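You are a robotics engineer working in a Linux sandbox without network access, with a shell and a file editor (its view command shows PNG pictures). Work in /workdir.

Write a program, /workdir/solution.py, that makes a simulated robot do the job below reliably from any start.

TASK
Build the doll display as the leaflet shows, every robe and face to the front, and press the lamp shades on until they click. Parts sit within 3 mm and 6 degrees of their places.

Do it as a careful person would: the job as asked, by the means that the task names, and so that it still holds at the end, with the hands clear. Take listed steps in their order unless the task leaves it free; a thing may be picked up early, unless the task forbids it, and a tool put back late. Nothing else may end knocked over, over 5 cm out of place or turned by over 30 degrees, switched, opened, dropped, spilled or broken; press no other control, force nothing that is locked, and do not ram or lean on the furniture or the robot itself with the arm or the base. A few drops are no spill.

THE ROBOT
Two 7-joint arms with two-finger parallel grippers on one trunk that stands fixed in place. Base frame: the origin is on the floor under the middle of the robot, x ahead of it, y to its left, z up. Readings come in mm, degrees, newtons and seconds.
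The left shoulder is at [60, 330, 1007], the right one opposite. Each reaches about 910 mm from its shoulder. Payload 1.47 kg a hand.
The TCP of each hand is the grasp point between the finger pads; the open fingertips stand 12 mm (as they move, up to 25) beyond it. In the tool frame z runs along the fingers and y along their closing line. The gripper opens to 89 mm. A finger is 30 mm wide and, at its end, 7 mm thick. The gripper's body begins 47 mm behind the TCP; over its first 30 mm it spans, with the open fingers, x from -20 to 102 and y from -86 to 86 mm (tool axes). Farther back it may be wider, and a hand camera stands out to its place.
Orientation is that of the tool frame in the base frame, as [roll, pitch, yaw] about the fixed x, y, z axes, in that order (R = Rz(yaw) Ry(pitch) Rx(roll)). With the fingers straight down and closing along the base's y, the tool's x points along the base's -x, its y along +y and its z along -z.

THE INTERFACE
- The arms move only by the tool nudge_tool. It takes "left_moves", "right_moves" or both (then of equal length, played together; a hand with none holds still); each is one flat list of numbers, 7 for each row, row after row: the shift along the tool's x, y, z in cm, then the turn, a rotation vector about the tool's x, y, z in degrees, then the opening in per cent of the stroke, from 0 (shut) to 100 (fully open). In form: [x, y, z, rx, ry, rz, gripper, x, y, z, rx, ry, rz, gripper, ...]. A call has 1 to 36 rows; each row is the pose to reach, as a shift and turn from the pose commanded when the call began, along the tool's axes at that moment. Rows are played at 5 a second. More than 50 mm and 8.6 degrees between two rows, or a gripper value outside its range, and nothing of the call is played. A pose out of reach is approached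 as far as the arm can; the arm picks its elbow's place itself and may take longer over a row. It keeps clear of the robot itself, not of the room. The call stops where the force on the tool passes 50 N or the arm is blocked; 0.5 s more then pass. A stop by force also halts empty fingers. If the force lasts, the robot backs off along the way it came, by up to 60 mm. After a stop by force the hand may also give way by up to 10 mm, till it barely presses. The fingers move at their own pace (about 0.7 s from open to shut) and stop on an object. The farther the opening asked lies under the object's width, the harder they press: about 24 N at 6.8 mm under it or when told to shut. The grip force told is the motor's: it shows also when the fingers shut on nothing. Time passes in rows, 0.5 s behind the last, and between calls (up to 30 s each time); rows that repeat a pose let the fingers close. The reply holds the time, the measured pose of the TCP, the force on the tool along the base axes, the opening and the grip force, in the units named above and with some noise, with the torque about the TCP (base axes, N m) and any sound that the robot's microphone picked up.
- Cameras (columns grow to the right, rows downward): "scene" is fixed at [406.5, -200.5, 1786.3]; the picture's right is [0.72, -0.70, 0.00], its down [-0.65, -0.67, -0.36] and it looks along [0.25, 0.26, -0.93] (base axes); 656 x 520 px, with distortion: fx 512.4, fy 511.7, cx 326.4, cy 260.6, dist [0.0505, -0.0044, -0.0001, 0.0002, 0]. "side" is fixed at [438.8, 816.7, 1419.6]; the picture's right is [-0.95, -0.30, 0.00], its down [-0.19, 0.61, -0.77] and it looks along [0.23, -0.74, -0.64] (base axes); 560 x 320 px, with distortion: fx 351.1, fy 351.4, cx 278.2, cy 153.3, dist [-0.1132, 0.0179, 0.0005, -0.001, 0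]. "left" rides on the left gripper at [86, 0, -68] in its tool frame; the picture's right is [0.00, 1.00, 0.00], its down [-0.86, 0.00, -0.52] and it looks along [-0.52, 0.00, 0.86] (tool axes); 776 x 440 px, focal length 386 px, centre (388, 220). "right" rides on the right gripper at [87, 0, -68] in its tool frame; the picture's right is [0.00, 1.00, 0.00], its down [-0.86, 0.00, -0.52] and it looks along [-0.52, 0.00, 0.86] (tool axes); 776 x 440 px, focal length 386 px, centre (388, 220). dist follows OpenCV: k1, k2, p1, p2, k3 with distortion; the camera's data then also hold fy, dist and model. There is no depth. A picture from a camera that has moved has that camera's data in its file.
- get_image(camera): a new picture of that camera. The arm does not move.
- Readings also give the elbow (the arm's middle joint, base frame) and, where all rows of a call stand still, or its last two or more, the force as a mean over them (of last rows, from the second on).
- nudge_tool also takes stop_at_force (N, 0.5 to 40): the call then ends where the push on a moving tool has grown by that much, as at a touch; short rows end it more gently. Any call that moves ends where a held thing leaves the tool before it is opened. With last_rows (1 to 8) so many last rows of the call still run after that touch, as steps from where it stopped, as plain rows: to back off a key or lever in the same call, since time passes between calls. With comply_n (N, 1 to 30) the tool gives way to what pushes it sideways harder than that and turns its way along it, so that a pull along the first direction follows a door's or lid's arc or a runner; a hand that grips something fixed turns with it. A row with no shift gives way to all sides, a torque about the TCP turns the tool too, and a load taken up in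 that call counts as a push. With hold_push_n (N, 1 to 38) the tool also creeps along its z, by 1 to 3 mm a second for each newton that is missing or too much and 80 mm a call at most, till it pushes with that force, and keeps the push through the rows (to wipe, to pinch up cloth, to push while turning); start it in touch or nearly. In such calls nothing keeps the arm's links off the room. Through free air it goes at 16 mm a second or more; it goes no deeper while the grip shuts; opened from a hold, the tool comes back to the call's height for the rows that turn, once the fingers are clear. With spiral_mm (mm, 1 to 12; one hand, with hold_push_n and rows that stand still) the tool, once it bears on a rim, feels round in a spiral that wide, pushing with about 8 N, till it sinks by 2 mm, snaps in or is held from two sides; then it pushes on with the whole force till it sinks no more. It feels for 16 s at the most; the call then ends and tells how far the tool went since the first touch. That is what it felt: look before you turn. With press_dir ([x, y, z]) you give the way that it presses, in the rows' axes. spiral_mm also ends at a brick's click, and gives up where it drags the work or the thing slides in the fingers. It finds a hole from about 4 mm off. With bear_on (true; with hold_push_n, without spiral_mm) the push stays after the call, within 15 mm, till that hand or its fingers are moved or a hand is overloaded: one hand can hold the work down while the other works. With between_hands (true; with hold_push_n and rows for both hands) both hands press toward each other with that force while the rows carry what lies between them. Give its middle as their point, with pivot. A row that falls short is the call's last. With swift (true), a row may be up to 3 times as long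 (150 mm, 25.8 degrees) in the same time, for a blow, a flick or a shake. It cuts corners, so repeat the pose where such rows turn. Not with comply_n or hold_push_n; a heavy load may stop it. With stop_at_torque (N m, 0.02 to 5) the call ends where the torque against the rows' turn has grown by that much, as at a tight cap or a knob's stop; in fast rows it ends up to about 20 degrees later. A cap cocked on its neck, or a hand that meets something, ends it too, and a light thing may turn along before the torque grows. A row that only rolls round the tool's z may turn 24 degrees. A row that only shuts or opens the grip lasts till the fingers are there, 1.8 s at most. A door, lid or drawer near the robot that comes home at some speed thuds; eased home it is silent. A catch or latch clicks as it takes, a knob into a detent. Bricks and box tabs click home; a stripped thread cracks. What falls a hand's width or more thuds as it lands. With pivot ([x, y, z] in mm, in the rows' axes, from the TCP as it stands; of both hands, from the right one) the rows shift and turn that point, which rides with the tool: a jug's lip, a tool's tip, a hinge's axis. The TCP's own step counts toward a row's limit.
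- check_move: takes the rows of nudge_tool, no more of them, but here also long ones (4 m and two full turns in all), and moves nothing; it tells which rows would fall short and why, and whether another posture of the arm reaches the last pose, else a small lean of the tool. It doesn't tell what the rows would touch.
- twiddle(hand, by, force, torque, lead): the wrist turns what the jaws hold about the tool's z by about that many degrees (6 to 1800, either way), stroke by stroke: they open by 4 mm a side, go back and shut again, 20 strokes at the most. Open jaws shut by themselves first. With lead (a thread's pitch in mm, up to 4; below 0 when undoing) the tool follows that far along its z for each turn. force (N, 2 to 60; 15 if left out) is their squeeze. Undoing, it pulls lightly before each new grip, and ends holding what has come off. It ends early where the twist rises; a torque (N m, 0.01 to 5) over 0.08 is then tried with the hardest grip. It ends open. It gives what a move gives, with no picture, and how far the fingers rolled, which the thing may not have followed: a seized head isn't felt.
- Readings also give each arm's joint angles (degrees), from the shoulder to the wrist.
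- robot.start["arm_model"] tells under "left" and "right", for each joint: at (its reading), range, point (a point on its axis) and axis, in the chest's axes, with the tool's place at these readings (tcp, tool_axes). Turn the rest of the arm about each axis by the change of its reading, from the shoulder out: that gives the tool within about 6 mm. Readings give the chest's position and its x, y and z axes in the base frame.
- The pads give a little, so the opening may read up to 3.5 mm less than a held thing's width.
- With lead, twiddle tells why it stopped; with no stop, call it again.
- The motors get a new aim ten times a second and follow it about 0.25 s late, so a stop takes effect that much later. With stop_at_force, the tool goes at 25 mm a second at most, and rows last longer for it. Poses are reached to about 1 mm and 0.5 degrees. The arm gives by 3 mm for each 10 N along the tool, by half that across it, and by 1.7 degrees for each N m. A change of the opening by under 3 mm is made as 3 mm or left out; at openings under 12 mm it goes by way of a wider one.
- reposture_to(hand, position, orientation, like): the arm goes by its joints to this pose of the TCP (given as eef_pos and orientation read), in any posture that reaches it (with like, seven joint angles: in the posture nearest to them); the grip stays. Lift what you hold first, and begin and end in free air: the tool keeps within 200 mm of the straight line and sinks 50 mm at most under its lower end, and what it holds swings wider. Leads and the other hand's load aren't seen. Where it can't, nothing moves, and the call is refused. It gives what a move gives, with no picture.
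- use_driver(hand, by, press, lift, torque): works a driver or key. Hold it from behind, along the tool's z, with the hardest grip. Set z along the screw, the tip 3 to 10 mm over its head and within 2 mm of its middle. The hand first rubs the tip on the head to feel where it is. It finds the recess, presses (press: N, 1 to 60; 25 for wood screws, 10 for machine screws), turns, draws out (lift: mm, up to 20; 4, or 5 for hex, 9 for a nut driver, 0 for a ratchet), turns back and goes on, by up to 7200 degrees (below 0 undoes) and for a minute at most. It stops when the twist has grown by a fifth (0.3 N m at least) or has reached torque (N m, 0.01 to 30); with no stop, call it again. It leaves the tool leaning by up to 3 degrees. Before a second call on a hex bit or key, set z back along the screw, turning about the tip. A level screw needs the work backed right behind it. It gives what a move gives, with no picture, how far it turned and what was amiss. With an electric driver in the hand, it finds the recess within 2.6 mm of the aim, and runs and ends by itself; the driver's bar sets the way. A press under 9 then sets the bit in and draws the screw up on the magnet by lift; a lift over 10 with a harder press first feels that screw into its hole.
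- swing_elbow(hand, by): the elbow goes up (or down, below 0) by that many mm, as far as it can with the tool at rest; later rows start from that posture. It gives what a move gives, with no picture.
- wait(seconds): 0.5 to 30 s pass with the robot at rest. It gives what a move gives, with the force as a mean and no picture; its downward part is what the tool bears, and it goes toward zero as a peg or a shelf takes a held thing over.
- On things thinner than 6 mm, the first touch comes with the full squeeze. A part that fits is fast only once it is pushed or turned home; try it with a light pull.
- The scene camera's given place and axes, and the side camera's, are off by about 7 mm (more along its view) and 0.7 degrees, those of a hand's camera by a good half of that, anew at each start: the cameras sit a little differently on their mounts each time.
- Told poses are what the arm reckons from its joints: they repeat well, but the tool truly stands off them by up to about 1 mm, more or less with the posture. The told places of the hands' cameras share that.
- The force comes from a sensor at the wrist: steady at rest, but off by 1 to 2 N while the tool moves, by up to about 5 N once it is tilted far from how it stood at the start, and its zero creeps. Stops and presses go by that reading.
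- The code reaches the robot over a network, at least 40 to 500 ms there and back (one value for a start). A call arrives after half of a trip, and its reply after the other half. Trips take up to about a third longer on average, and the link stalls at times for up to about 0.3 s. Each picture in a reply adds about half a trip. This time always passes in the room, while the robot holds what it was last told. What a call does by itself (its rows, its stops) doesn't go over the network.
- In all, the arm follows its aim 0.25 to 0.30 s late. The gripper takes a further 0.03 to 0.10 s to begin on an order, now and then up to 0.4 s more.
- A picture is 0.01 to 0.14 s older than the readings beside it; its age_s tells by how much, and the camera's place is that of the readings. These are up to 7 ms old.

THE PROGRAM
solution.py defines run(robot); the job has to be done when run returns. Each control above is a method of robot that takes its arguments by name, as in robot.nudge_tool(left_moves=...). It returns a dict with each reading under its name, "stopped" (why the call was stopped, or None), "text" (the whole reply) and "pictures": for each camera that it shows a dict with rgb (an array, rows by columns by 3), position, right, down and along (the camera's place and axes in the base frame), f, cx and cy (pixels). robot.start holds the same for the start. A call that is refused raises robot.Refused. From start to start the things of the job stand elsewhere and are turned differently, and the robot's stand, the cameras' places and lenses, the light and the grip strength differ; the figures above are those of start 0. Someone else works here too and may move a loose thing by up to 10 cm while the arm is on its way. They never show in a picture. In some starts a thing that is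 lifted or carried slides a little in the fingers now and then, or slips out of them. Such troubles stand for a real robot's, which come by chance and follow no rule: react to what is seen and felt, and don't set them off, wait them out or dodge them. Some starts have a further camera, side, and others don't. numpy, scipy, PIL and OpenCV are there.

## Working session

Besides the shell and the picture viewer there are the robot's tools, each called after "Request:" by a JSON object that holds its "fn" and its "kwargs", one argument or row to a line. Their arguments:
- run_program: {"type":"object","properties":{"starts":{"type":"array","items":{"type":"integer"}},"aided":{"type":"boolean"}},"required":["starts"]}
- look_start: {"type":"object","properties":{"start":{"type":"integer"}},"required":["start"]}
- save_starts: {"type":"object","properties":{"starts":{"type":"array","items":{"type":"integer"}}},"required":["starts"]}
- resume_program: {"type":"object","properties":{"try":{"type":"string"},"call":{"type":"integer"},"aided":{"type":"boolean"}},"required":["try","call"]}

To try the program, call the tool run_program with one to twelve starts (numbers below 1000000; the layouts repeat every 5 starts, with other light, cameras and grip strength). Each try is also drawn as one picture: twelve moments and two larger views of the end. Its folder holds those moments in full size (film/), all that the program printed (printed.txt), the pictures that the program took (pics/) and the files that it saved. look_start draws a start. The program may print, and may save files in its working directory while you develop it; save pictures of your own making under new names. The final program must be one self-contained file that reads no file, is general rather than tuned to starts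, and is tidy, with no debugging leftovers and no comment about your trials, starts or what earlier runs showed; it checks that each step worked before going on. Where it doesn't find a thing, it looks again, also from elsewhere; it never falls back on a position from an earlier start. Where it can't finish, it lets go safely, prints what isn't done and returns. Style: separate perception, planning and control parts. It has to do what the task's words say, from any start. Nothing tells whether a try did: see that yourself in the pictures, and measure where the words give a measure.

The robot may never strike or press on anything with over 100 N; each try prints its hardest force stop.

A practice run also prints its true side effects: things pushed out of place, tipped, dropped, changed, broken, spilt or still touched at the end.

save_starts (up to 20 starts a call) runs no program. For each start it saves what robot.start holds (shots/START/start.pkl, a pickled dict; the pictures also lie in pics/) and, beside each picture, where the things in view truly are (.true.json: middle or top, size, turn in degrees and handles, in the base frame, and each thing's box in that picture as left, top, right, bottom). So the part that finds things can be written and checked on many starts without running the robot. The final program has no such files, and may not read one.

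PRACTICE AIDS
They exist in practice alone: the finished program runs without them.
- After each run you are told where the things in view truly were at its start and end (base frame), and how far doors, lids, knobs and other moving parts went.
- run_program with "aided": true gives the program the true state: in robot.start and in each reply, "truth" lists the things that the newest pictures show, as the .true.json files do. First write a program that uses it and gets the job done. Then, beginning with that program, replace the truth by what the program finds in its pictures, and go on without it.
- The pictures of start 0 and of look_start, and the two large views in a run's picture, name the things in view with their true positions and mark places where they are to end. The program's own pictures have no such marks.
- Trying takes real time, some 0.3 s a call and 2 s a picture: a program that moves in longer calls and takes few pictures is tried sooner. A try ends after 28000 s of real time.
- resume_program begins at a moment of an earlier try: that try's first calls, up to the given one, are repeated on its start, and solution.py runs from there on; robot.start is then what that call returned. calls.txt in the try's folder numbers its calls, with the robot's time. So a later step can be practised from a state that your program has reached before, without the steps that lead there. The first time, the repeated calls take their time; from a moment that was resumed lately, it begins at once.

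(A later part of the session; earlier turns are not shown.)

```bash
cd /workdir && cat src/5_plan.py
```

```text
# ------------------------------------------------------------------------------------------------ planning

OPEN = 88.8
CRUISE = TABLE + 250  # a hand at this height is clear of all things


class Chain:
    """Kinematics of one arm, from the model that the robot tells."""
    REACH = 644
    EASE = np.array([0.15, 0.15, 0.7, 0.0, 1.0, 0.1, 0.25])
    SEED = np.radians([0, 20, 0, 110, 0, 30, 0])
    # The wrist and the forearm as balls, whose centres lie so far along the sixth and the fifth joint's axes.
    BALLS = np.array([(-15, 0), (25, 0), (62, 0), (65, 45), (68, 90), (58, 130), (35, 170), (12, 205), (0, 240)])

    def __init__(self, start, hand):
        model = start['arm_model'][hand]
        chest, axes = np.array(start['chest position']), np.array(start['chest axes']).T
        self.at = np.radians(model['at'])
        self.points = np.array(model['point']) @ axes.T + chest
        self.axes = unit(np.array(model['axis']) @ axes.T)
        self.tool = Pose(axes @ np.array(model['tcp']) + chest,
                         Rotation.from_matrix(axes @ np.array(model['tool_axes']).T).as_matrix())
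        self.low, self.high = np.radians(model['range']).T
        self.low[3] = np.radians(28)
        self.cross = [np.cross(np.eye(3), axis) for axis in self.axes]

    def forward(self, q):
        """The tool's pose, and each joint's point and axis, at joint angles q (radians)."""
        R, t, points, axes = np.eye(3), np.zeros(3), [], []
        for point, axis, cross, angle in zip(self.points, self.axes, self.cross, q - self.at):
            points.append(R @ point + t)
            axes.append(R @ axis)
            turn = np.eye(3) + np.sin(angle) * cross + (1 - np.cos(angle)) * cross @ cross
            R, t = R @ turn, R @ (point - turn @ point) + t
        return Pose(t, R) @ self.tool, np.array(points), np.array(axes)

    def bulk(self, q):
        """Points on the wrist and the forearm, in the tool frame."""
        tool, points, axes = self.forward(q)
        centres = points[5] + self.BALLS @ [axes[5], axes[4] * np.sign(axes[4] @ (points[3] - points[5]))]
        return tool.inverse()(centres[:, None] + 45 * FACINGS).reshape(-1, 3)

    def linearise(self, q, goal):
        """By how much the tool misses a goal (a degree counts as 5 mm), and how the joints move it."""
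        tool, points, axes = self.forward(q)
        return np.r_[goal.p - tool.p, 5 * tool.turn_to(goal)], np.r_[np.cross(axes, tool.p - points).T, np.degrees(5) * axes.T]

    def agility(self, q):
        """How readily the tool moves in its most sluggish direction, in mm for a radian."""
        return np.linalg.svd(self.linearise(q, self.tool)[1], compute_uv=False)[-1]

    def strain(self, q):
        """Residuals that grow with an awkward posture, and their slopes."""
        margin = np.radians([25, 20, 25, 14, 25, 20, 25])
        over = np.maximum(q - self.high + margin, 0) + np.minimum(q - self.low - margin, 0)
        return np.r_[self.EASE * q, 6 * over], np.r_[np.diag(self.EASE), np.diag(6. * (over != 0))]

    def stretch(self, p, R):
        """The least distance from the shoulder to the wrist that tool poses allow."""
        x, y, z = np.einsum('...ji,...j->i...', R, self.points[0] - p)
        return np.hypot(np.hypot(x, y) - 76, z + 247)

    def solve(self, goal):
        """The least awkward posture for a tool pose, or None."""
        if self.stretch(goal.p, goal.R) > self.REACH:
            return None
        q = self.SEED
        for _ in range(50):
            miss, slopes = self.linearise(q, goal)
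            strain, bend = self.strain(q)
            damping = (0.3 + 2 * np.linalg.norm(miss)) * np.eye(7)
            step = np.linalg.solve(slopes.T @ slopes + bend.T @ bend + damping, slopes.T @ miss - bend.T @ strain)
            size = np.abs(step).max()
            q = np.clip(q + step * min(1, 0.25 / size), self.low, self.high)
            if size < 2e-3:
                break
        return q if np.linalg.norm(miss) < 1 else None

    def follow(self, q, goal):
        """The posture in which the arm arrives when rows lead its tool straight to a goal; None if it doesn't."""
        if q is None:
            return None
        start = self.forward(q)[0]
        steps = int(np.linalg.norm(self.linearise(q, goal)[0]) / 20) + 2
        for share in np.minimum(np.arange(1, steps + 3) / steps, 1):
            miss, slopes = self.linearise(q, start.toward(goal, share))
            q = q + slopes.T @ np.linalg.solve(slopes @ slopes.T + 4 * np.eye(6), miss)
            if np.any(q < self.low) or np.any(q > self.high - 0.1):
                return None
        return q if np.linalg.norm(miss) < 1 else None


class Terrain:
    """How high the things stand, as maps that leave more and more room round them."""
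    CELL, CORNER, SIZE = 1.5, np.array([330, -720]), np.array([440, 980])
    MARGINS = (0, 1, 2, 4, 8)  # cells

    def __init__(self, bodies):
        heights = np.full(self.SIZE, TABLE, np.float32)
        for shape, pose in bodies:
            for solid in shape.solids:
                patch = tuple(slice(along.min() - 1, along.max() + 2) for along in self.cells(pose(solid.points)))
                x, y = np.mgrid[patch] * self.CELL + self.CORNER[:, None, None]
                enter, leave = solid.crossing(pose.inverse()(np.dstack([x, y, 0 * x])), pose.R[2], 0.75)
                heights[patch] = np.maximum(heights[patch], np.where(enter < leave, leave - 0.75, 0))
        self.maps = [cv2.dilate(heights, cv2.getStructuringElement(cv2.MORPH_ELLIPSE, (2 * m + 1,) * 2)) for m in self.MARGINS]

    def cells(self, points):
        cells = np.clip(np.rint((points[..., :2] - self.CORNER) / self.CELL).astype(np.int32), 1, self.SIZE - 2)
        return cells[..., 0], cells[..., 1]

    def room(self, clouds):
        """How many of the margins each cloud of points keeps. Its lowest points may come close to what is under them."""
        cells, z = self.cells(clouds), clouds[..., 2]
        allowance = 0.3 + 0.4 * (z - z.min(-1, keepdims=True))
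        return sum(np.all(z - np.minimum(allowance, 0.3 + margin * self.CELL) > heights[cells], axis=-1)
                   for margin, heights in zip(self.MARGINS, self.maps))

    def lift(self, clouds):
        """How far each cloud of points has to rise to be well clear."""
        return np.max(self.maps[-1][self.cells(clouds)] + 12 - clouds[..., 2], axis=-1)

    def admits(self, cloud):
        return self.lift(cloud) < 6


def gape(kind):
    """The opening at which the fingers come to a thing and leave it."""
    return min(OPEN, kind.girth + 9)


@lru_cache(None)
def grips_for(kind):
    """The tool's poses in a thing's frame, at spin zero."""
    return [Pose((-near, 0, height), leaning(0, tilt)) @ Pose((corner * (inset - 15), 0, inset + 1 - fingertip(kind.width)))
            for height, near, corner, inset in kind.bites for tilt in range(-45, 70, 5)]


@dataclass
class Transfer:
    """An arm, its posture and its tool's pose in the thing's frame as it grips; where the thing is let go, and how far it then sinks."""
    arm: object
    posture: np.ndarray
    grip: Pose
    base: object
    local: Pose
    sink: float

    @property
    def target(self):
        return located(self.base, self.local)


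class Planner:
    """Chooses grips, resting places and ways through the air."""
    ROOM_MERIT = np.array([-np.inf, 0, 3, 5, 6, 6.5])

    def __init__(self, scene, arms):
        self.scene, self.arms = scene, arms

    def rate(self, kind, pose, grips, terrain):
        """How well each arm could hold a thing at a pose, by arm, spin and grip."""
        spins = pose.R @ rotation('xyz', 0, 0, np.arange(SPINS) * 360 / SPINS)
        R = spins[:, None] @ np.array([grip.R for grip in grips])
        p = pose.p + np.array([grip.p for grip in grips]) @ spins.transpose(0, 2, 1)
        stretch = np.array([arm.chain.stretch(p, R) for arm in self.arms])
        tilt, heading = np.degrees(np.arcsin(R[..., 2, 0].clip(-1, 1))), np.arctan2(R[..., 0, 1], -R[..., 1, 1])
        merit = -np.abs(tilt - kind.tilt) / 8 - heading ** 2 / 2 - np.maximum(stretch - 590, 0) / 15
        merit[(stretch > Chain.REACH - 4) | (np.abs(R[..., 2, 1]) > 0.3)] = -np.inf
        usable = np.isfinite(merit).any(0)
        cloud = np.r_[hand_cloud(gape(kind)), hand_cloud(kind.width, False)]
        if usable.any():
            clouds = cloud @ R[usable].transpose(0, 2, 1).astype(np.float32) + p[usable, None].astype(np.float32)
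            merit[:, usable] += self.ROOM_MERIT[terrain.room(clouds)]
        return merit

    def posture(self, chain, start, end, terrain):
        """The posture at one tool pose from which the arm gets on best to another, with a cost; (inf, None) without any."""
        def clear(*postures):
            return all(q is not None and terrain.admits(pose(chain.bulk(q))) for q, pose in zip(postures, (start, end)))

        first, last = chain.solve(start), chain.solve(end)
        if not clear(first, last):
            return np.inf, None
        options = [(6, first)]
        for pair in (first, chain.follow(first, end)), (chain.follow(last, start), last):
            if clear(*pair):
                options.append((max(0, 65 - min(map(chain.agility, pair))) / 8, pair[0]))
        return min(options, key=lambda option: option[0])

    def free_spots(self, thing, terrain):
        """Upright poses for a thing at places on the table with room round them, the handiest first."""
        home, start = thing.home, located(*thing.origin) if thing.held else thing.pose
        points, normals, _ = thing.shape.spots
        footprint = np.r_[points, points + 25 * normals] @ home.R.T * (1, 1, 0) + 12.5 * UP
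        spots = [np.array([x, y, TABLE]) for x in range(560, 760, 30) for y in range(-420, 520, 30)]
        spots = [spot for spot in spots if terrain.lift(spot + footprint) < 0]
        spots.sort(key=lambda spot: np.hypot(2 * (spot[0] - 580), spot[1] - (home.p[1] + start.p[1]) / 2))
        return [Pose(spot, home.R) for spot in spots]

    def destinations(self, thing, terrain):
        """Groups of places for a thing, as (base, pose, cost of each turn about its axis), the better groups first.

        Where the fingers have no room at its home, it may be let go part of the way in; a leaf between two others then leans
        forward. Failing that, it goes to where it can be gripped anew.
        """
        turns, kind, home = np.abs(wrap(np.arange(SPINS), SPINS)), thing.kind, thing.home
        right = np.where(np.arange(SPINS) % (SPINS // kind.symmetry) == 0, 0, np.inf)
        yield [(thing.support, home, right)]
        if kind is LEAF:
            yield [(thing.support, home @ Pose((0.3, 0, 7), rotation('xyz', 0, -lean, 0)), right + lean) for lean in (3, 4, 5)]
        else:
            yield [(thing.support, home.shifted(height * UP), right + 2 * height) for height in (2, kind.entry / 2)]
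        places = [] if kind.keyed else [(thing.support, home, 0.5 * turns)]
        if thing.holder:
            places += [(thing.holder, Pose.upright(hole.p, hole.yaw if kind.keyed else home.yaw), right if kind.keyed else 0.5 * turns)
                       for hole in self.scene.free_holes(thing)]
        else:
            places += [(None, spot, 0.5 * turns) for spot in self.free_spots(thing, terrain)[:9:3]]
        yield places

    def transfer(self, thing):
        """The best way to bring a thing home or, where that can't be done in one go, nearer to it; None if there is none."""
        kind, terrain = thing.kind, Terrain(self.scene.bodies(thing, bearing=False))
        grips = [thing.local.inverse()] if thing.held else grips_for(kind)
        if thing.held:
            take = np.full((len(self.arms), SPINS, 1), -np.inf)
            take[self.arms.index(thing.base), 0] = 0
        else:
            take = self.rate(kind, thing.pose, grips, terrain)
            every, first, cost = kind.sides
            take[:, np.arange(SPINS) % every != first] -= cost
            take -= 2.5 * np.repeat(np.arange(len(kind.bites)), len(grips) // len(kind.bites))
        for places in filter(None, self.destinations(thing, terrain)):
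            gives = [self.rate(kind, pose, grips, terrain) for _, pose, _ in places]
            merit = np.array([[take + np.roll(give, -turn, axis=1) - cost for turn, cost in enumerate(costs)]
                              for give, (_, _, costs) in zip(gives, places)])
            best, found = -np.inf, None
            for index in np.argsort(-merit, axis=None)[:40]:
                if merit.flat[index] <= best:
                    break
                place, turn, arm, spin, grip = np.unravel_index(index, merit.shape)
                (base, pose, _), arm = places[place], self.arms[arm]
                grip = Pose.upright((0, 0, 0), spin * 360 / SPINS) @ grips[grip]
                target = pose @ Pose.upright((0, 0, 0), turn * 360 / SPINS)
                cost, posture = self.posture(arm.chain, (target if thing.held else thing.pose) @ grip, target @ grip, terrain)
                if merit.flat[index] - cost > best:
                    best = merit.flat[index] - cost
                    sink = target.p[2] - thing.home.p[2] if base is thing.support else 0
                    found = Transfer(arm, posture, grip, base, base.pose.inverse() @ target if base else target, sink)
            if found:
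                return found
        return None

    def touch(self, point):
        """An arm, its posture and the tool's pose at which the lower corner of the shut fingers lies at a point."""
        terrain, tips, R = Terrain(self.scene.bodies()), hand_cloud(0, False), leaning(self.scene.dais.pose.yaw, 45)
        tool = Pose(point - R @ (tips[np.argmin(tips @ R[2])] * (1, 0, 1)), R)
        options = [(arm, *self.posture(arm.chain, tool.shifted(30 * UP), tool, terrain)) for arm in self.arms]
        arm, _, posture = min(options, key=lambda option: option[1] + np.linalg.norm(option[0].pose.p - point) / 100)
        return arm, posture, tool

    def routes(self, arm, goal):
        """Ways over the things to a tool pose, or to as near above it as is clear; low and short ways first."""
        held = self.scene.held_by(arm)
        terrain, cloud = Terrain(self.scene.bodies()), hand_cloud(round(arm.width))
        if held:
            cloud = np.concatenate([cloud] + [pose(points) for shape, pose in self.scene.load(held, held.local)
                                              for points in (shape.points[::3], shape.spots[0])])
        start, arrival, routes = arm.pose, arm.chain.follow(arm.joints, goal), []
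        clouds = [np.r_[cloud, arm.chain.bulk(q)] for q in np.linspace(arm.joints, arm.joints if arrival is None else arrival, 9)]
        detours = [(x, y) for x in (580, 650) for y in range(-250, 450, 130)] if held else []
        for via in [(start.p[:2] + goal.p[:2]) / 2] + detours:
            corners = np.array([start.p[:2], via, goal.p[:2]])
            along = np.r_[0, np.cumsum(np.linalg.norm(np.diff(corners, axis=0), axis=1) + 1e-3)]
            shares = np.linspace(0, 1, 2 + int(max(along[-1] / 22, np.linalg.norm(start.turn_to(goal)) / 5)))
            poses = [start.toward(goal, share) for share in shares]
            for pose, share in zip(poses, shares):
                pose.p[:2] = [np.interp(share * along[-1], along, coordinate) for coordinate in corners.T]
            z = maximum_filter1d([pose.p[2] + terrain.lift(pose(clouds[round(8 * share)])) for pose, share in zip(poses, shares)], 3)
            z[0], z[-1] = max(z[0], start.p[2]), max(z[-1], goal.p[2])
            z = np.maximum(np.minimum(np.maximum.accumulate(z), np.maximum.accumulate(z[::-1])[::-1]), np.linspace(z[0], z[-1], len(z)))
            routes.append((z.mean() + 0.15 * along[-1], [Pose((*pose.p[:2], height), pose.R) for pose, height in zip(poses, z)]))
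        return [route for _, route in sorted(routes, key=lambda entry: entry[0])[:3]]

    def aloft(self, arm, pose, spare=15):
        """A tool pose over the given one that is clear of everything and leaves some of the reach to spare."""
        held = self.scene.held_by(arm)
        pose = Pose((*pose.p[:2], max(pose.p[2], CRUISE + (held.shape.height if held else 0))), pose.R)
        for _ in range(30):
            if arm.chain.stretch(pose.p, pose.R) > Chain.REACH - spare:
                pose = pose.shifted(10 * unit((arm.chain.points[0] - pose.p) * (1, 1, 0)))
        return pose
```

```bash
cd /workdir && cat src/2_kit.py
```

```text
# ------------------------------------------------------------------------------------------------ the kit

TABLE = 740.
SPINS = 40      # steps in which a turn about a thing's axis is planned
UPRIGHT = 1.3   # the greatest lean that counts as none


def peg(radius, z, at, tone=unit([0, 1, 0.3])):
    return lathe([(radius, z), (radius, z + 8), (radius - 0.9, z + 11)], 'wood', tone, at, 16)


def dais_shape():
    size = (-80, 80), (-150, 150), (1, 19.6)
    solids = [box(*size, 'black', None), box((-76, -12), (-95, 95), (19, 20.1), 'red', None)]
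    solids += [peg(3.85, 19.7, (-46, y)) for y in (-60, 0, 60)] + [peg(4.9, 20, (26, y), LIGHT) for y in (-75, 75)]
    marks = lacquered(*size, DARK) + [frame((-76, -12), (-95, 95), 20.1, RED)]
    marks += [frame((64.9, 71.1), (y - 43.2, y + 43.2), 19.6, DARK) for y in (-90, 0, 90)]
    marks += [frame((-59.45, -32.55), (y - 13.45, y + 13.45), 19.6, ANY) for y in (-122, 122)]
    return Shape(solids, marks)


def step_shape():
    size = (-27.8, 27.8), (-134.8, 134.8), (0.5, 39.8)
    return Shape([box(*size, 'red', None)] + [peg(3.7, 39.8, (0, y)) for y in (-42, 42)],
                 lacquered(*size, RED) + [Mark(ring(4.5, 39.8, (0, y), 16), UP, DARK) for y in (-110, 110)])


def body_shape(paint, radius, height, top, collar):
    """A dome with a hole on top; collar gives the latitude and the spread of each of the robe's V-shaped edges."""
    waist, rise = height / 4, 0.75 * height
    profile = [(0.92 * radius, 0), (0.97 * radius, 0.04 * height), (0.992 * radius, 0.12 * height)]
    profile += arc(radius, waist, 1.025 * rise, 0, int(np.degrees(np.arccos(4.2 / radius))))
    marks = [motif(radius, waist, rise, [(0, low), (wide, 70), (wide - 4.5, 77)], side * unit([0, 1, 1]))
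             for (low, wide), side in zip(collar, (1, -1, 1))]

    def white(points):
        longitude = np.degrees(np.abs(np.arctan2(points[:, 1], -points[:, 0])))
        latitude = np.degrees(np.arcsin(np.clip((points[:, 2] - waist) / rise, -1, 1)))
        low, wide = collar[0]
        return (longitude < wide * np.minimum(1, (latitude - low) / (70 - low))) | ((longitude < 22) & (np.abs(latitude + 5) < 13))

    return Shape([lathe(profile, paint)], marks + [Mark(ring(4.15, top, count=20), UP, DARK)], white)


def head_shape(headgear, marks):
    hairline = [(0, -70), (45, -58), (70, -32), (75.6, -10), (72.1, 6), (62, 24), (40, 40.8), (20, 47), (0, 49.5)]

    def white(points):
        radius = np.hypot(points[:, 0], points[:, 1])
        longitude, latitude = np.degrees([np.arctan2(points[:, 1], -points[:, 0]), np.arctan2(points[:, 2] - 27, radius)])
        return (np.hypot(longitude / 74, (latitude + 11) / 59.5) < 1) & (radius > 4.5)

    return Shape([lathe(arc(12.6, 27, 12.6), 'black'), lathe([(2.6, 0), (4, 3), (4, 16)], 'wood', count=16), *headgear],
                 [motif(12.6, 27, 12.6, hairline, LIGHT), *marks], white)


def bare_head_shape():
    return head_shape([lathe(arc(4.7, 42, 4.7), 'black', DARK, count=16)], [Mark(ring(4.25, 44.5, count=20), UP, LIGHT)])


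def hatted_head_shape():
    return head_shape([lathe([(8, 38), (4.06, 47)], 'black', DARK, count=20), box((5.4, 7), (-3.15, 3.15), (41, 62.4), 'black', DARK)],
                      [Mark(ring(4.06, 47, count=24), UP, LIGHT), frame((5.4, 7), (-3.15, 3.15), 62.4, LIGHT)])


def crowned_head_shape():
    star = ring(1, 49.9, count=24)
    star[:, :2] *= np.resize([11.75, 10.25, 8.8, 10.25], 25)[:, None]
    return head_shape([lathe([(5, 39), (11.4, 49.9)], 'gold', None, count=6)], [Mark(star, UP, unit([1, 0.8, 0]))])


def stem_shape():
    return Shape([lathe([(2.8, 0), (4.2, 3), (4.2, 13)], 'black', count=16),
                  lathe([(11.85, 13), (11.85, 15.9), (5.5, 19)], 'black', DARK),
                  lathe([(5.5, 19), (5.5, 55)], 'black', count=24),
                  lathe([(5.5, 55), (9.87, 61.4), (9.87, 62.9)], 'black'),
                  lathe([(3.1, 62.9), (3.1, 69), (2.1, 72.8)], 'gold', None, count=16)], [Mark(ring(2.1, 72.8, count=16), UP, LIGHT)])


def shade_shape():
    profile = [(9.6, 0), (14, 4), (15.8, 8), (17.1, 12), (17.4, 16.5), (17.45, 21), (16.3, 25), (13.6, 29.5), (12.6, 33)]
    return Shape([lathe(profile, 'white'), lathe([(11.45, 33), (11.45, 35.2)], 'black')])


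def leaf_shape():
    panel = [(-39.2, 3.2), (39.2, 3.2), (39.2, 150.6), (-39.2, 150.6), (-39.2, 3.2)]
    marks = [Mark([(2.94 * side, y, z) for y, z in panel[::side]], [side, 0, 0], unit([1, 0.6, -0.6]), 0.03) for side in (-1, 1)]
    return Shape([box((-2.6, 2.6), (-42.5, 42.5), (0, 154.5), 'gold')], marks + [frame((-2.4, 2.4), (-42.1, 42.1), 155, ANY)])


def tree_shape(paint, tone):
    """A pot and a crown, on which the blossoms or fruits lie in a golden spiral."""
    turns = rotation('ZY', 107 - 137.5 * np.arange(20), np.degrees(np.arccos(0.91 - 0.0435 * np.arange(20))))
    marks = [Mark(turn[:, 2] * [19.9, 19.9, 22.1] + 46 * UP + ring(2.2, 0, count=10) @ turn.T, turn[:, 2], unit(tone))
             for turn in turns]
    return Shape([box((-13, 13), (-13, 13), (0, 21.3), 'wood'), lathe([(2.5, 21.3), (2.5, 34)], 'black', count=12),
                  lathe([(2.5, 31), (16.7, 38.2)] + arc(18.45, 46.2, 22.45, 0), paint)], marks, roughness=0.8)


def block_shape(x, y, height):
    return Shape([box((-x, x), (-y, y), (0, height), 'wood')], [frame((-x, x), (-y, y), height, LIGHT)])


@dataclass(frozen=True, eq=False)
class Kind:
    """What is known of a sort of thing."""
    shape: Shape
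    symmetry: int = 1          # so many turns about its axis serve alike
    width: float = 0           # between the pads
    girth: float = 0           # what the open fingers have to pass
    bites: tuple = ()          # best first: height, offset toward the hand, pad's corner (1: the camera's), distance from its edges
    sides: tuple = (1, 0, 0)   # every nth of the hand's spins suits its sides, from which on, and what any other costs
    tilt: float = 45           # the hand's lean that shows it best
    entry: float = 0           # how far it slides into or onto its seat
    weight: float = 0.4        # newtons, at the most
    keyed: bool = False        # whether its seat takes it only when turned right
    play: float = 0            # how far it may tip forward or back where it stands
    holes: tuple = ()          # of a holder: where things stand in it


def body_kind(paint, large):
    if large:
        shape = body_shape(paint, 25.9, 47, 46.35, [(35.9, 49.5), (47.6, 31.5), (53, 22.6)])
        return Kind(shape, width=50.5, girth=52, bites=((11.75, 0, -1, 6.7),), entry=11)
    shape = body_shape(paint, 21.9, 40, 39, [(29.8, 57), (43.1, 36.5), (49.8, 26.2)])
    return Kind(shape, width=43, girth=44, bites=((10, 0, -1, 5.5),), entry=11)


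def head_kind(shape):
    return Kind(shape, width=24.5, girth=26, bites=((27, 0, -1, 6),), sides=(5, 0, 4), entry=15)


def tree_kind(paint, tone):
    return Kind(tree_shape(paint, tone), 4, 37.2, 42, ((46, 0, -1, 12),), tilt=40, entry=6, keyed=True)


BARE_HEAD = head_kind(bare_head_shape())
STEP = Kind(step_shape(), 2, 56, 58, ((24, 0, -1, 12), (24, 22, -1, 12)), (20, 10, np.inf), entry=11, weight=3, keyed=True)
STEM = Kind(stem_shape(), SPINS, 12, 24, ((40, 0, 1, 5),), tilt=28, entry=13)
SHADE = Kind(shade_shape(), SPINS, 34.4, 35, ((18.5, 0, -1, 10),), entry=9.5)
LEAF = Kind(leaf_shape(), 2, 85.5, 86, ((143, 0, -1, 7), (147, 0, -1, 5), (149, 0, -1, 4)), (20, 0, np.inf), 30, 14,
            keyed=True, play=4)

# The things that parts stand on or in; they stay where they are. A holder's holes come in the order in which it is packed.
FIXTURES = {
    'dais': Kind(dais_shape()),
    'rack': Kind(block_shape(52.5, 68.6, 22), holes=tuple(
        Pose((0, y, 6), rotation('xyz', 0, lean, 90)) for y, lean in ((-38.6, -3), (51.1, 3), (6.1, 3)))),
    'head block': Kind(block_shape(45, 75, 24), holes=tuple(
        Pose((x, y, 8.4)) for x, y in ((-26, -28), (-26, 28), (26, 56), (26, 0), (26, -56)))),
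    'stem block': Kind(block_shape(25, 55, 22), holes=(Pose((0, -28, 9)), Pose((0, 28, 9)))),
}

# The leaflet's steps in their order: the part, its kind, its holder, what it goes on, and where.
LEAFLET = [
    ('step', STEP, None, 'dais', (26, 0, 20)),
    ('blue body', body_kind('blue', True), None, 'step', (0, 42, 40)),
    ('purple body', body_kind('purple', True), None, 'step', (0, -42, 40)),
    ('hatted head', head_kind(hatted_head_shape()), 'head block', 'blue body', (0, 0, 31)),
    ('crowned head', head_kind(crowned_head_shape()), 'head block', 'purple body', (0, 0, 31)),
    ('right stem', STEM, 'stem block', 'step', (0, -110, 27)),
    ('left stem', STEM, 'stem block', 'step', (0, 110, 27)),
    ('left shade', SHADE, None, 'left stem', (0, 0, 63)),
    ('right shade', SHADE, None, 'right stem', (0, 0, 63)),
    ('right leaf', LEAF, 'rack', 'dais', (68, -90, 6)),
    ('left leaf', LEAF, 'rack', 'dais', (68, 90, 6)),
    ('middle leaf', LEAF, 'rack', 'dais', (68, 0, 6)),
    ('pink body', body_kind('pink', False), None, 'dais', (-46, 60, 20)),
    ('yellow body', body_kind('yellow', False), None, 'dais', (-46, 0, 20)),
    ('green body', body_kind('green', False), None, 'dais', (-46, -60, 20)),
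    ('left bare head', BARE_HEAD, 'head block', 'pink body', (0, 0, 24)),
    ('middle bare head', BARE_HEAD, 'head block', 'yellow body', (0, 0, 24)),
    ('right bare head', BARE_HEAD, 'head block', 'green body', (0, 0, 24)),
    ('green tree', tree_kind('green', (1, 0, -0.3)), None, 'dais', (-46, 122, 14)),
    ('pink tree', tree_kind('pink', (0, 1, 0.7)), None, 'dais', (-46, -122, 14)),
]


# ------------------------------------------------------------------------------------------------ the hand

def fingertip(width):
    """How far beyond the TCP the fingers end at an opening."""
    return np.sqrt(55 ** 2 - (width / 2 - 8.93) ** 2) - 29.76


def slab(half, y, root, end, round_off):
    """A layer of a finger, with rounded corners at its end."""
    corner = [(half - round_off * (1 - np.cos(a)), end - round_off * (1 - np.sin(a))) for a in np.radians([0, 30, 60, 90])]
    return Solid([(side * x, face, z) for x, z in corner + [(half, root)] for side in (-1, 1) for face in y], 'black', DARK)


@lru_cache(200)
def fingers_shape(width):
    """Both fingers in the tool frame: pad, plate, bar and knuckle."""
    tip, solids = fingertip(width), []
    for side in (-1, 1):
        def layer(inner, outer):
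            return side * (width / 2 + inner), side * (width / 2 + outer)
        solids += [slab(14.7, layer(0, 1.8), tip - 40, tip - 0.9, 2.8), slab(15.85, layer(1.8, 6.9), tip - 38, tip, 3.2),
                   slab(7.7, layer(6.9, 13.9), tip - 40, tip - 8.5, 4), box((-19, 19), layer(2, 24), (tip - 56, tip - 35), 'black', None)]
    return Shape(solids)


@lru_cache(200)
def hand_cloud(width, whole=True):
    """Points all over the whole hand, or only its fingers, in the tool frame."""
    def tapered(*levels):
        return Solid([(i * x, j * y, z) for x, y, z in levels for i in (-1, 1) for j in (-1, 1)])
    fingers = fingers_shape(width).solids
    bulk = [tapered((20, width / 2 + 25, fingertip(width) - 45), (22, width / 2 + 44, -62), (22, width / 2 + 44, -76)),
            tapered((23, 54, -45), (40, 46, -150)), box((-56, -30), (-18, 18), (-119, -79)),
            box((20, 109), (-17, 17), (-100, -63)), lathe([(44, -150), (44, -280)], count=12)] if whole else []
    return np.concatenate([solid.points for solid in fingers + bulk] + [solid.surface(6)[0] for solid in fingers]
                          + [solid.surface(14)[0] for solid in bulk]).astype(np.float32)


def leaning(heading, tilt):
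    """The hand's rotation with its fingers tilted from straight down toward a heading, the camera on the upper side."""
    return rotation('ZY', heading, -np.asarray(tilt)) @ np.diag([1., -1, -1])
```

```bash
cd /workdir && cat src/6_control.py
```

```text
# ------------------------------------------------------------------------------------------------ control

class Trouble(Exception):
    """Something isn't as planned; the step begins anew after a fresh look."""


def told_camera(picture):
    return Pose(picture['position'], Rotation.from_matrix(np.c_[picture['right'], picture['down'], picture['along']]).as_matrix())


class Arm:
    """One arm with its gripper and its camera."""

    def __init__(self, robot, hand):
        self.robot, self.hand, self.side = robot, hand, 1 if hand == 'left' else -1
        self.chain, self.opening, self.snapped = Chain(robot.start, hand), OPEN, False
        self.note(robot.start)
        self.mount = self.pose.inverse() @ told_camera(robot.start['pictures'][hand])
        self.parking = Pose((450, 400 * self.side, 1080), leaning(0, 20))

    def note(self, reply, aim=None):
        """Takes in the readings. The joints move in steps, so the commanded pose is reckoned mainly from the last aim."""
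        self.pose = Pose(reply[f'{self.hand}_eef_pos'], rotation('xyz', *reply[f'{self.hand}_orientation']))
        self.width, self.force = reply[f'{self.hand}_width'], np.array(reply[f'{self.hand}_contact_force'])
        self.joints = np.radians(reply[f'{self.hand}_joint angles'])
        self.snapped |= 'snap' in reply['text']
        reached = aim and not reply['stopped'] and np.linalg.norm(aim.p - self.pose.p) < 2.5 and np.linalg.norm(aim.turn_to(self.pose)) < 1
        self.commanded = aim.toward(self.pose, 0.3) if reached else self.pose
        return reply

    def rows(self, poses):
        steps = [self.commanded.inverse() @ pose for pose in poses]
        rows = [[*step.p / 10, *Pose().turn_to(step), 100 * self.opening / OPEN] for step in steps]
        return {f'{self.hand}_moves': np.ravel(rows).tolist()}

    def can_follow(self, poses):
        poses = poses[::-1][::1 + len(poses) // 30][::-1]
        return 'every row is in reach' in self.robot.check_move(**self.rows(poses))['text']

    def move(self, *goals, pace=30, rest=1, **options):
        """Goes straight from goal to goal, by pace mm a row at most; returns the last reply."""
        poses = [self.commanded]
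        for goal in goals:
            last = poses[-1]
            count = int(max(np.linalg.norm(goal.p - last.p) / pace, np.linalg.norm(last.turn_to(goal)) / 6)) + 1
            poses += [last.toward(goal, (k + 1) / count) for k in range(count)]
        poses = poses[1:] + poses[-1:] * rest
        for first in range(0, len(poses), 36):
            some = poses[first:first + 36]
            reply = self.note(self.robot.nudge_tool(**self.rows(some), **options), some[-1])
            if reply['stopped']:
                break
        return reply

    def set_fingers(self, opening):
        self.opening = opening
        self.move(rest=3)

    def swing_to(self, goal, q):
        """Goes to a pose by the joints, into a posture like q; tells whether it could."""
        try:
            orientation = Rotation.from_matrix(goal.R).as_euler('xyz', degrees=True)
            self.note(self.robot.reposture_to(hand=self.hand, position=goal.p.tolist(), orientation=orientation.tolist(),
                                              like=np.degrees(q).tolist()), goal)
        except self.robot.Refused:
            return False
        return True

    def aimed(self, target, distance, heading, tilt):
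        """The tool pose from which the camera looks at a point."""
        camera = Pose(R=leaning(heading, tilt)) @ self.mount
        return Pose(target - distance * camera.R[:, 2] - camera.p, leaning(heading, tilt))

    def look(self):
        return View(self.robot.get_image(camera=self.hand)['pictures'][self.hand], self.pose, self.mount, self.width)


class Builder:
    """Carries out the leaflet's steps and checks each of them."""
    # Where the left hand's camera looks to see its half of the table: x, y, distance, heading and tilt.
    STATIONS = [(590, 400, 400, 0, 31), (760, 380, 400, 10, 45), (620, 280, 390, -10, 52), (560, 150, 400, -15, 31),
                (720, 40, 360, -65, 35), (740, 100, 380, 5, 55)]
    # The same for a look at the display, with a point in the dais's frame.
    CLOSE_UPS = [((0, 70, 60), 260, -25, 60), ((0, -10, 60), 260, 0, 62), ((0, -70, 60), 260, 10, 60), ((50, 0, 120), 220, -10, 40)]
    PROBES = np.r_[np.zeros((2, 3)), ring(1.2, 0, count=4)[:-1], ring(2.2, 0, count=6)[:-1]]

    def __init__(self, robot):
        self.arms, self.scene = [Arm(robot, hand) for hand in ('left', 'right')], Scene()
        self.planner, self.attempts, self.searches = Planner(self.scene, self.arms), Counter(), 0

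    # -- moving about

    def glide(self, arm, goal):
        """Takes the tool over the things to a pose, or to as near above it as is clear; tells whether it found a way."""
        if np.linalg.norm(goal.p - arm.pose.p) < 3 and np.linalg.norm(arm.pose.turn_to(goal)) < 2:
            return True
        route = next(filter(arm.can_follow, self.planner.routes(arm, goal)), None)
        if route and arm.move(*route)['stopped']:
            raise Trouble('the hand was stopped on its way')
        return bool(route)

    def swing(self, arm, goal, posture):
        """Rises clear of everything and goes by the joints to above a pose, ready to come down in a posture."""
        chain, aloft = arm.chain, self.planner.aloft
        if arm.pose.p[2] < CRUISE - 10 and not any(self.glide(arm, aloft(arm, arm.pose, spare)) for spare in (15, 80, 160)):
            return
        goal = aloft(arm, goal)
        posture = next((q for q in (chain.follow(posture, goal), chain.solve(goal)) if q is not None), chain.SEED)
        for share in (0.5, 0.3, 0.3):
            if arm.swing_to(goal, posture):
                break
            between = arm.joints + share * (posture - arm.joints)
            arm.swing_to(aloft(arm, chain.forward(between)[0]), between)

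    def park(self, arm):
        if np.linalg.norm(arm.pose.p - arm.parking.p) > 20 or np.linalg.norm(arm.pose.turn_to(arm.parking)) > 10:
            self.swing(arm, arm.parking, None)
            if np.linalg.norm(arm.pose.p - arm.parking.p) > 20:
                self.glide(arm, arm.parking)

    def travel(self, arm, goal, posture=None, below=0):
        """Like glide, from anywhere, with the other arm out of the way.

        It arrives in an agile posture, or one like the given, in which the forearm has room to go so much below the goal.
        """
        self.park(self.arms[1 - self.arms.index(arm)])
        chain, terrain = arm.chain, Terrain(self.scene.bodies())
        arrival, wanted = chain.follow(arm.joints, goal), chain.follow(posture, goal)
        if wanted is None:
            wanted = chain.solve(goal)
        suits = arrival is not None
        if suits and wanted is not None and np.abs(arrival - wanted).max() > 0.05:
            alike = np.abs(arrival - wanted).max() < 0.25 or (posture is None and chain.agility(arrival) > 0.5 * chain.agility(wanted))
            suits = alike and terrain.admits(goal(chain.bulk(arrival)) - below * UP)
        if not (suits and self.glide(arm, goal)):
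            self.swing(arm, goal, wanted)
            if not self.glide(arm, goal):
                raise Trouble('the hand found no way')

    # -- looking round

    def visit(self, arm, stations):
        """Pictures from those of the tool poses that the hand can get to."""
        arm.opening, views = OPEN, []
        for station in stations:
            with suppress(Trouble):
                self.travel(arm, station, arm.chain.solve(station))
                arm.move()
                views.append(arm.look())
        return views

    def tour(self, arm):
        """Pictures of a hand's half of the table; each new search takes them from somewhere else."""
        shift, turn = (((0, 0), 0), ((30, 50), 25), ((-20, -50), -20))[self.searches % 3]
        return self.visit(arm, [arm.aimed(np.r_[(np.add(place, shift)) * (1, arm.side), TABLE], distance, (heading + turn) * arm.side, tilt)
                                for *place, distance, heading, tilt in self.STATIONS])

    def calibrate(self, arm):
        """Finds out how the camera sits on the hand; returns the pictures taken for it."""
        views = self.tour(arm)
        hand_view, dais = fingers_view(views), self.scene.dais
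        arm.mount = hand_view.camera
        if self.scene.find(dais, [view.remounted(arm.mount) for view in views]):
            near = self.scene.best_views(dais.shape, dais.pose, [view.remounted(arm.mount) for view in views], 6)
            arm.mount = MountFit(hand_view, dais.shape, dais.pose, near).mount
        return [view.remounted(arm.mount) for view in views]

    def inspect(self):
        """Looks the display over. What bears something and has no front can't have shifted by itself."""
        arm, dais = self.arms[0], self.scene.dais
        views = self.visit(arm, [arm.aimed(dais.pose(point), *way) for point, *way in self.CLOSE_UPS])
        for thing in [dais] + [part for part in self.scene.parts if part.kind.symmetry == 1 or len(self.scene.stack(part)) == 1]:
            if not self.scene.confirm(thing, views) and not self.scene.find(thing, views):
                thing.seated = False

    # -- handling

    def sight(self, thing, views, **slack):
        if not self.scene.track(thing, views, **slack):
            self.scene.respin(thing, views)
            if not self.scene.track(thing, views, **slack):
                thing.seated = False
                raise Trouble(f"the {thing.name} isn't where it was")

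    def check_hold(self, arm, thing):
        if abs(arm.width - thing.kind.width) > 4:
            thing.put(thing.pose, None)
            raise Trouble("it isn't in the fingers")

    def plan(self, thing, back=False):
        transfer = Transfer(thing.base, None, thing.local.inverse(), *thing.origin, 0) if back else self.planner.transfer(thing)
        if transfer is None:
            raise Trouble('no grip suits it')
        return transfer

    def hover(self, thing):
        """Brings a hand over a thing, ready to take it, and looks at it from there; returns the transfer."""
        kind, transfer = thing.kind, self.plan(thing)
        for _ in range(3):
            arm, before = transfer.arm, thing.pose
            goal = before @ transfer.grip
            arm.opening, below = gape(kind), thing.top + 35 - goal.p[2]
            self.travel(arm, goal.shifted(below * UP), transfer.posture, below)
            views = [arm.look()]
            self.scene.respin(thing, views)
            self.sight(thing, views)
            if np.linalg.norm(thing.pose.p - before.p) < 4 and (kind.symmetry == SPINS or np.linalg.norm(before.turn_to(thing.pose)) < 8):
                return transfer
            transfer = self.plan(thing)
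        raise Trouble("it can't be made out")

    def grip(self, thing, transfer):
        """Brings the open fingers down round a thing, centres them on it and shuts them."""
        arm, goal = transfer.arm, thing.pose @ transfer.grip
        arm.move(goal.shifted((thing.top + 28 - goal.p[2]) * UP))
        arm.move(goal, pace=5, stop_at_force=3)
        if arm.pose.p[2] > goal.p[2] + 2.5:
            raise Trouble('the fingers met something')
        self.sight(thing, [arm.look()], reach=1.5, rise=0.3)
        arm.move(thing.pose @ transfer.grip, rest=3)
        arm.snapped, unloaded = False, arm.force[2]
        arm.set_fingers(0)
        self.check_hold(arm, thing)
        return unloaded

    def pick(self, thing, transfer):
        """Grips a thing, rights it so that it doesn't bind in its seat, and lifts it. The weight tells if the seat comes along."""
        arm, unloaded = transfer.arm, self.grip(thing, transfer)
        base, pose = thing.base, thing.pose
        righted = arm.commanded.turned((pose.tilt < 10) * np.degrees(np.cross(pose.R[:, 2], UP)), pose(thing.kind.entry / 2 * UP))
        thing.origin = base, thing.local
        thing.put(pose, arm)
        reply = arm.move(righted, righted.shifted((thing.kind.entry + 8) * UP), pace=4, rest=3, stop_at_force=15)
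        self.check_hold(arm, thing)
        if base and (reply['stopped'] or unloaded - arm.force[2] > sum(part.kind.weight for part in self.scene.stack(thing)) + 0.7):
            arm.move(righted, pace=2, stop_at_force=5)
            arm.set_fingers(gape(thing.kind))
            thing.put(pose, base)
            raise Trouble("it didn't come free")
        thing.clicked = False

    def sight_held(self, arm, thing):
        view = arm.look()
        self.check_hold(arm, thing)
        if not self.scene.track_held(thing, view):
            self.scene.respin(thing, [view])
            if not self.scene.track_held(thing, view):
                raise Trouble("it can't be made out in the fingers")
        view.riders += self.scene.load(thing, thing.pose)
        return view

    def aim(self, arm, thing, back):
        """Brings a held thing over its place, and looks at both on the way in; returns the transfer."""
        transfer, views = self.plan(thing, back), []
        for _ in range(5):
            below = thing.kind.entry - transfer.sink + 6
            goal = (transfer.target @ transfer.grip).shifted(below * UP)
            self.travel(arm, goal if views else goal.shifted(-40 * unit(goal.R[:, 0] * (1, 1, 0))), below=below)
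            if views:
                arm.move(goal, pace=5, stop_at_force=3)
            views.append(self.sight_held(arm, thing))
            if transfer.base:
                self.sight(transfer.base, views)
            transfer = self.plan(thing, back)
            way = goal.inverse() @ (transfer.target @ transfer.grip).shifted((thing.kind.entry - transfer.sink + 6) * UP)
            distance = np.linalg.norm(way.p) + np.linalg.norm(Pose().turn_to(way))
            if distance > 40:
                views = []
            elif distance < 6 and len(views) > 1:
                return transfer
        raise Trouble("it can't be lined up with its place")

    def place(self, thing, back=False):
        """Carries a held thing to its place, or back, and sets it down. Where it meets a rim, it tries again close by."""
        arm = thing.base
        self.sight_held(arm, thing)
        for offset in self.PROBES:
            transfer = self.aim(arm, thing, back)
            if self.insert(arm, thing, (transfer.target @ transfer.grip).shifted(offset), transfer.sink):
                break
        else:
            raise Trouble("it didn't go in")
        self.check_hold(arm, thing)
        thing.put(thing.pose.shifted(-transfer.sink * UP), transfer.base)
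        self.release(arm, thing)

    def insert(self, arm, thing, goal, sink):
        """Lowers the tool till the held thing bears or may sink; tells whether it has entered its seat, and rises again if not."""
        entry = thing.kind.entry - sink
        arm.move(Pose((*goal.p[:2], arm.commanded.p[2]), goal.R), goal.shifted((entry + 4) * UP), pace=3)
        arm.move(goal.shifted(-12 * UP) if sink < 1 else goal, pace=1.2, stop_at_force=6)
        if arm.pose.p[2] < goal.p[2] + entry - min(4, entry / 2):
            return True
        arm.move(arm.pose.shifted(8 * UP), pace=4)
        return False

    def click(self, arm, shade):
        """Pushes a gripped shade down, harder and harder till it snaps. Under load the tool yields forward, so it aims a little back."""
        start = arm.commanded
        way = start.R.T @ (-UP - 0.12 * unit(start.R[:, 0] * (1, 1, 0)))
        for force in (16, 20, 24, 28):
            if not arm.snapped:
                arm.move(rest=10, hold_push_n=force, press_dir=unit(way).tolist())
        shade.clicked |= arm.snapped
        arm.move(start.shifted(-1.5 * arm.snapped * UP), pace=3)

    def release(self, arm, thing):
        if thing.kind is SHADE and thing.entered:
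            self.click(arm, thing)
        self.withdraw(arm, thing)

    def withdraw(self, arm, thing):
        """Opens the fingers, rises and looks how a thing stands."""
        arm.set_fingers(gape(thing.kind))
        arm.move(Pose((*arm.commanded.p[:2], thing.top + 35), arm.commanded.R), pace=10)
        self.check_stand(thing, [arm.look()])

    def check_stand(self, thing, views):
        """Measures whether a thing leans. A leaf's foot is bound to its slot, and its neighbours may have been brushed."""
        if thing.kind is not LEAF or thing.base is None:
            return self.sight(thing, views, lean=3)
        self.sight(thing, views, reach=0.5, rise=0.05)
        for other in self.scene.parts:
            if other.kind is LEAF and other.entered and 0 < np.linalg.norm(other.pose.p - thing.pose.p) < 100:
                self.scene.track(other, views, reach=0.2, rise=0.05)

    def touch_up(self, thing):
        """With the shut fingers, pushes the top of a tipped leaf back over its foot, or presses a part that sticks lightly home."""
        upper = max(self.scene.stack(thing), key=lambda part: part.top)
        crest, aimed = upper.shape.height * UP, upper.home(upper.shape.height * UP)
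        arm, posture, touch = self.planner.touch(aimed)
        arm.opening = gape(upper.kind)
        self.travel(arm, touch.shifted(30 * UP), posture, 30)
        self.check_stand(thing, [arm.look()])
        if thing.done and thing.pose.tilt < UPRIGHT / 2:
            return
        arm.set_fingers(0)
        if thing.kind is LEAF and thing.seated:
            overhang = (thing.pose(crest) - thing.home(crest)) * (1, 1, 0)
            end = touch.shifted(thing.home(crest) - aimed + 8 * unit(overhang) - 4 * UP)
            start = end.shifted(overhang + 4 * unit(overhang))
            arm.move(start.shifted(30 * UP), start, pace=5, stop_at_force=4)
            arm.move(end, pace=0.8, rest=3, stop_at_force=4)
        else:
            touch = touch.shifted(upper.pose(crest) - aimed)
            arm.move(touch.shifted(25 * UP), touch.shifted(-(thing.kind.entry + 6) * UP), pace=1.5, stop_at_force=4)
        arm.move(arm.commanded.shifted(30 * UP), pace=5)
        thing.put(Pose.upright(thing.home.p, thing.pose.yaw), thing.base)
        self.withdraw(arm, thing)

    def put_back(self, thing):
        """Returns a held thing to where it was taken from; by feel alone if it can't be done by sight."""
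        with suppress(Trouble):
            self.place(thing, back=True)
        if thing.held:
            arm, transfer = thing.base, self.plan(thing, back=True)
            goal = transfer.target @ transfer.grip
            self.travel(arm, goal.shifted(30 * UP))
            arm.move(goal.shifted(-15 * UP), pace=1.5, stop_at_force=5)
            thing.put(thing.pose, transfer.base)
            self.withdraw(arm, thing)

    # -- the job

    def next_part(self):
        """The first part that isn't done. One that is in its seat and just doesn't get any better is passed over."""
        return next((thing for thing in self.scene.parts if not thing.done and not (thing.entered and self.attempts[thing] >= 6)), None)

    def advance(self, thing):
        """Does what a part needs next."""
        for other in self.scene.parts:
            if other.held and other is not thing:
                self.put_back(other)
        if not thing.known:
            raise Trouble("it wasn't seen")
        if thing.held:
            return self.place(thing) if self.attempts[thing] % 3 else self.put_back(thing)
        if thing.entered and thing.kind is not SHADE and (not thing.seated or thing.pose.tilt > UPRIGHT):
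            return self.touch_up(thing)
        transfer = self.hover(thing)
        if thing.done:
            return
        if thing.entered and thing.kind is SHADE:
            self.grip(thing, transfer)
            return self.release(transfer.arm, thing)
        self.pick(thing, transfer)
        self.place(thing)

    def recover(self):
        """Takes the hands clear and looks at everything anew."""
        for arm in self.arms:
            held = self.scene.held_by(arm)
            if held and abs(arm.width - held.kind.width) > 4:
                held.put(held.pose, None)
            if not self.scene.held_by(arm):
                arm.set_fingers(min(OPEN, arm.width + 8) if arm.opening == 0 else arm.opening)
                arm.move(arm.commanded.shifted(np.clip(TABLE + 130 - arm.pose.p[2], 0, 60) * UP), pace=5, stop_at_force=8)
        self.scene.update([view for arm in self.arms if not self.scene.held_by(arm) for view in self.tour(arm)])
        self.searches += 1

    def begin(self):
        self.scene.update([view for arm in self.arms for view in self.calibrate(arm)])

    def assemble(self):
        """Works through the leaflet; tells whether it got to the end."""
        while thing := self.next_part():
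            if self.attempts[thing] >= 10:
                return False
            self.attempts[thing] += 1
            try:
                self.advance(thing)
            except Trouble as trouble:
                print(f'{thing.name}: {trouble}')
                self.recover()
        return True

    def build(self):
        self.begin()
        for _ in range(3):
            if not self.assemble():
                break
            self.inspect()
            if not self.next_part():
                break
        for thing in self.scene.parts:
            if thing.held:
                with suppress(Trouble):
                    self.put_back(thing)
            if not thing.done:
                print(f'Not done: {thing.name}')
        for arm in self.arms:
            with suppress(Trouble):
                self.park(arm)


def run(robot):
    Builder(robot).build()
```

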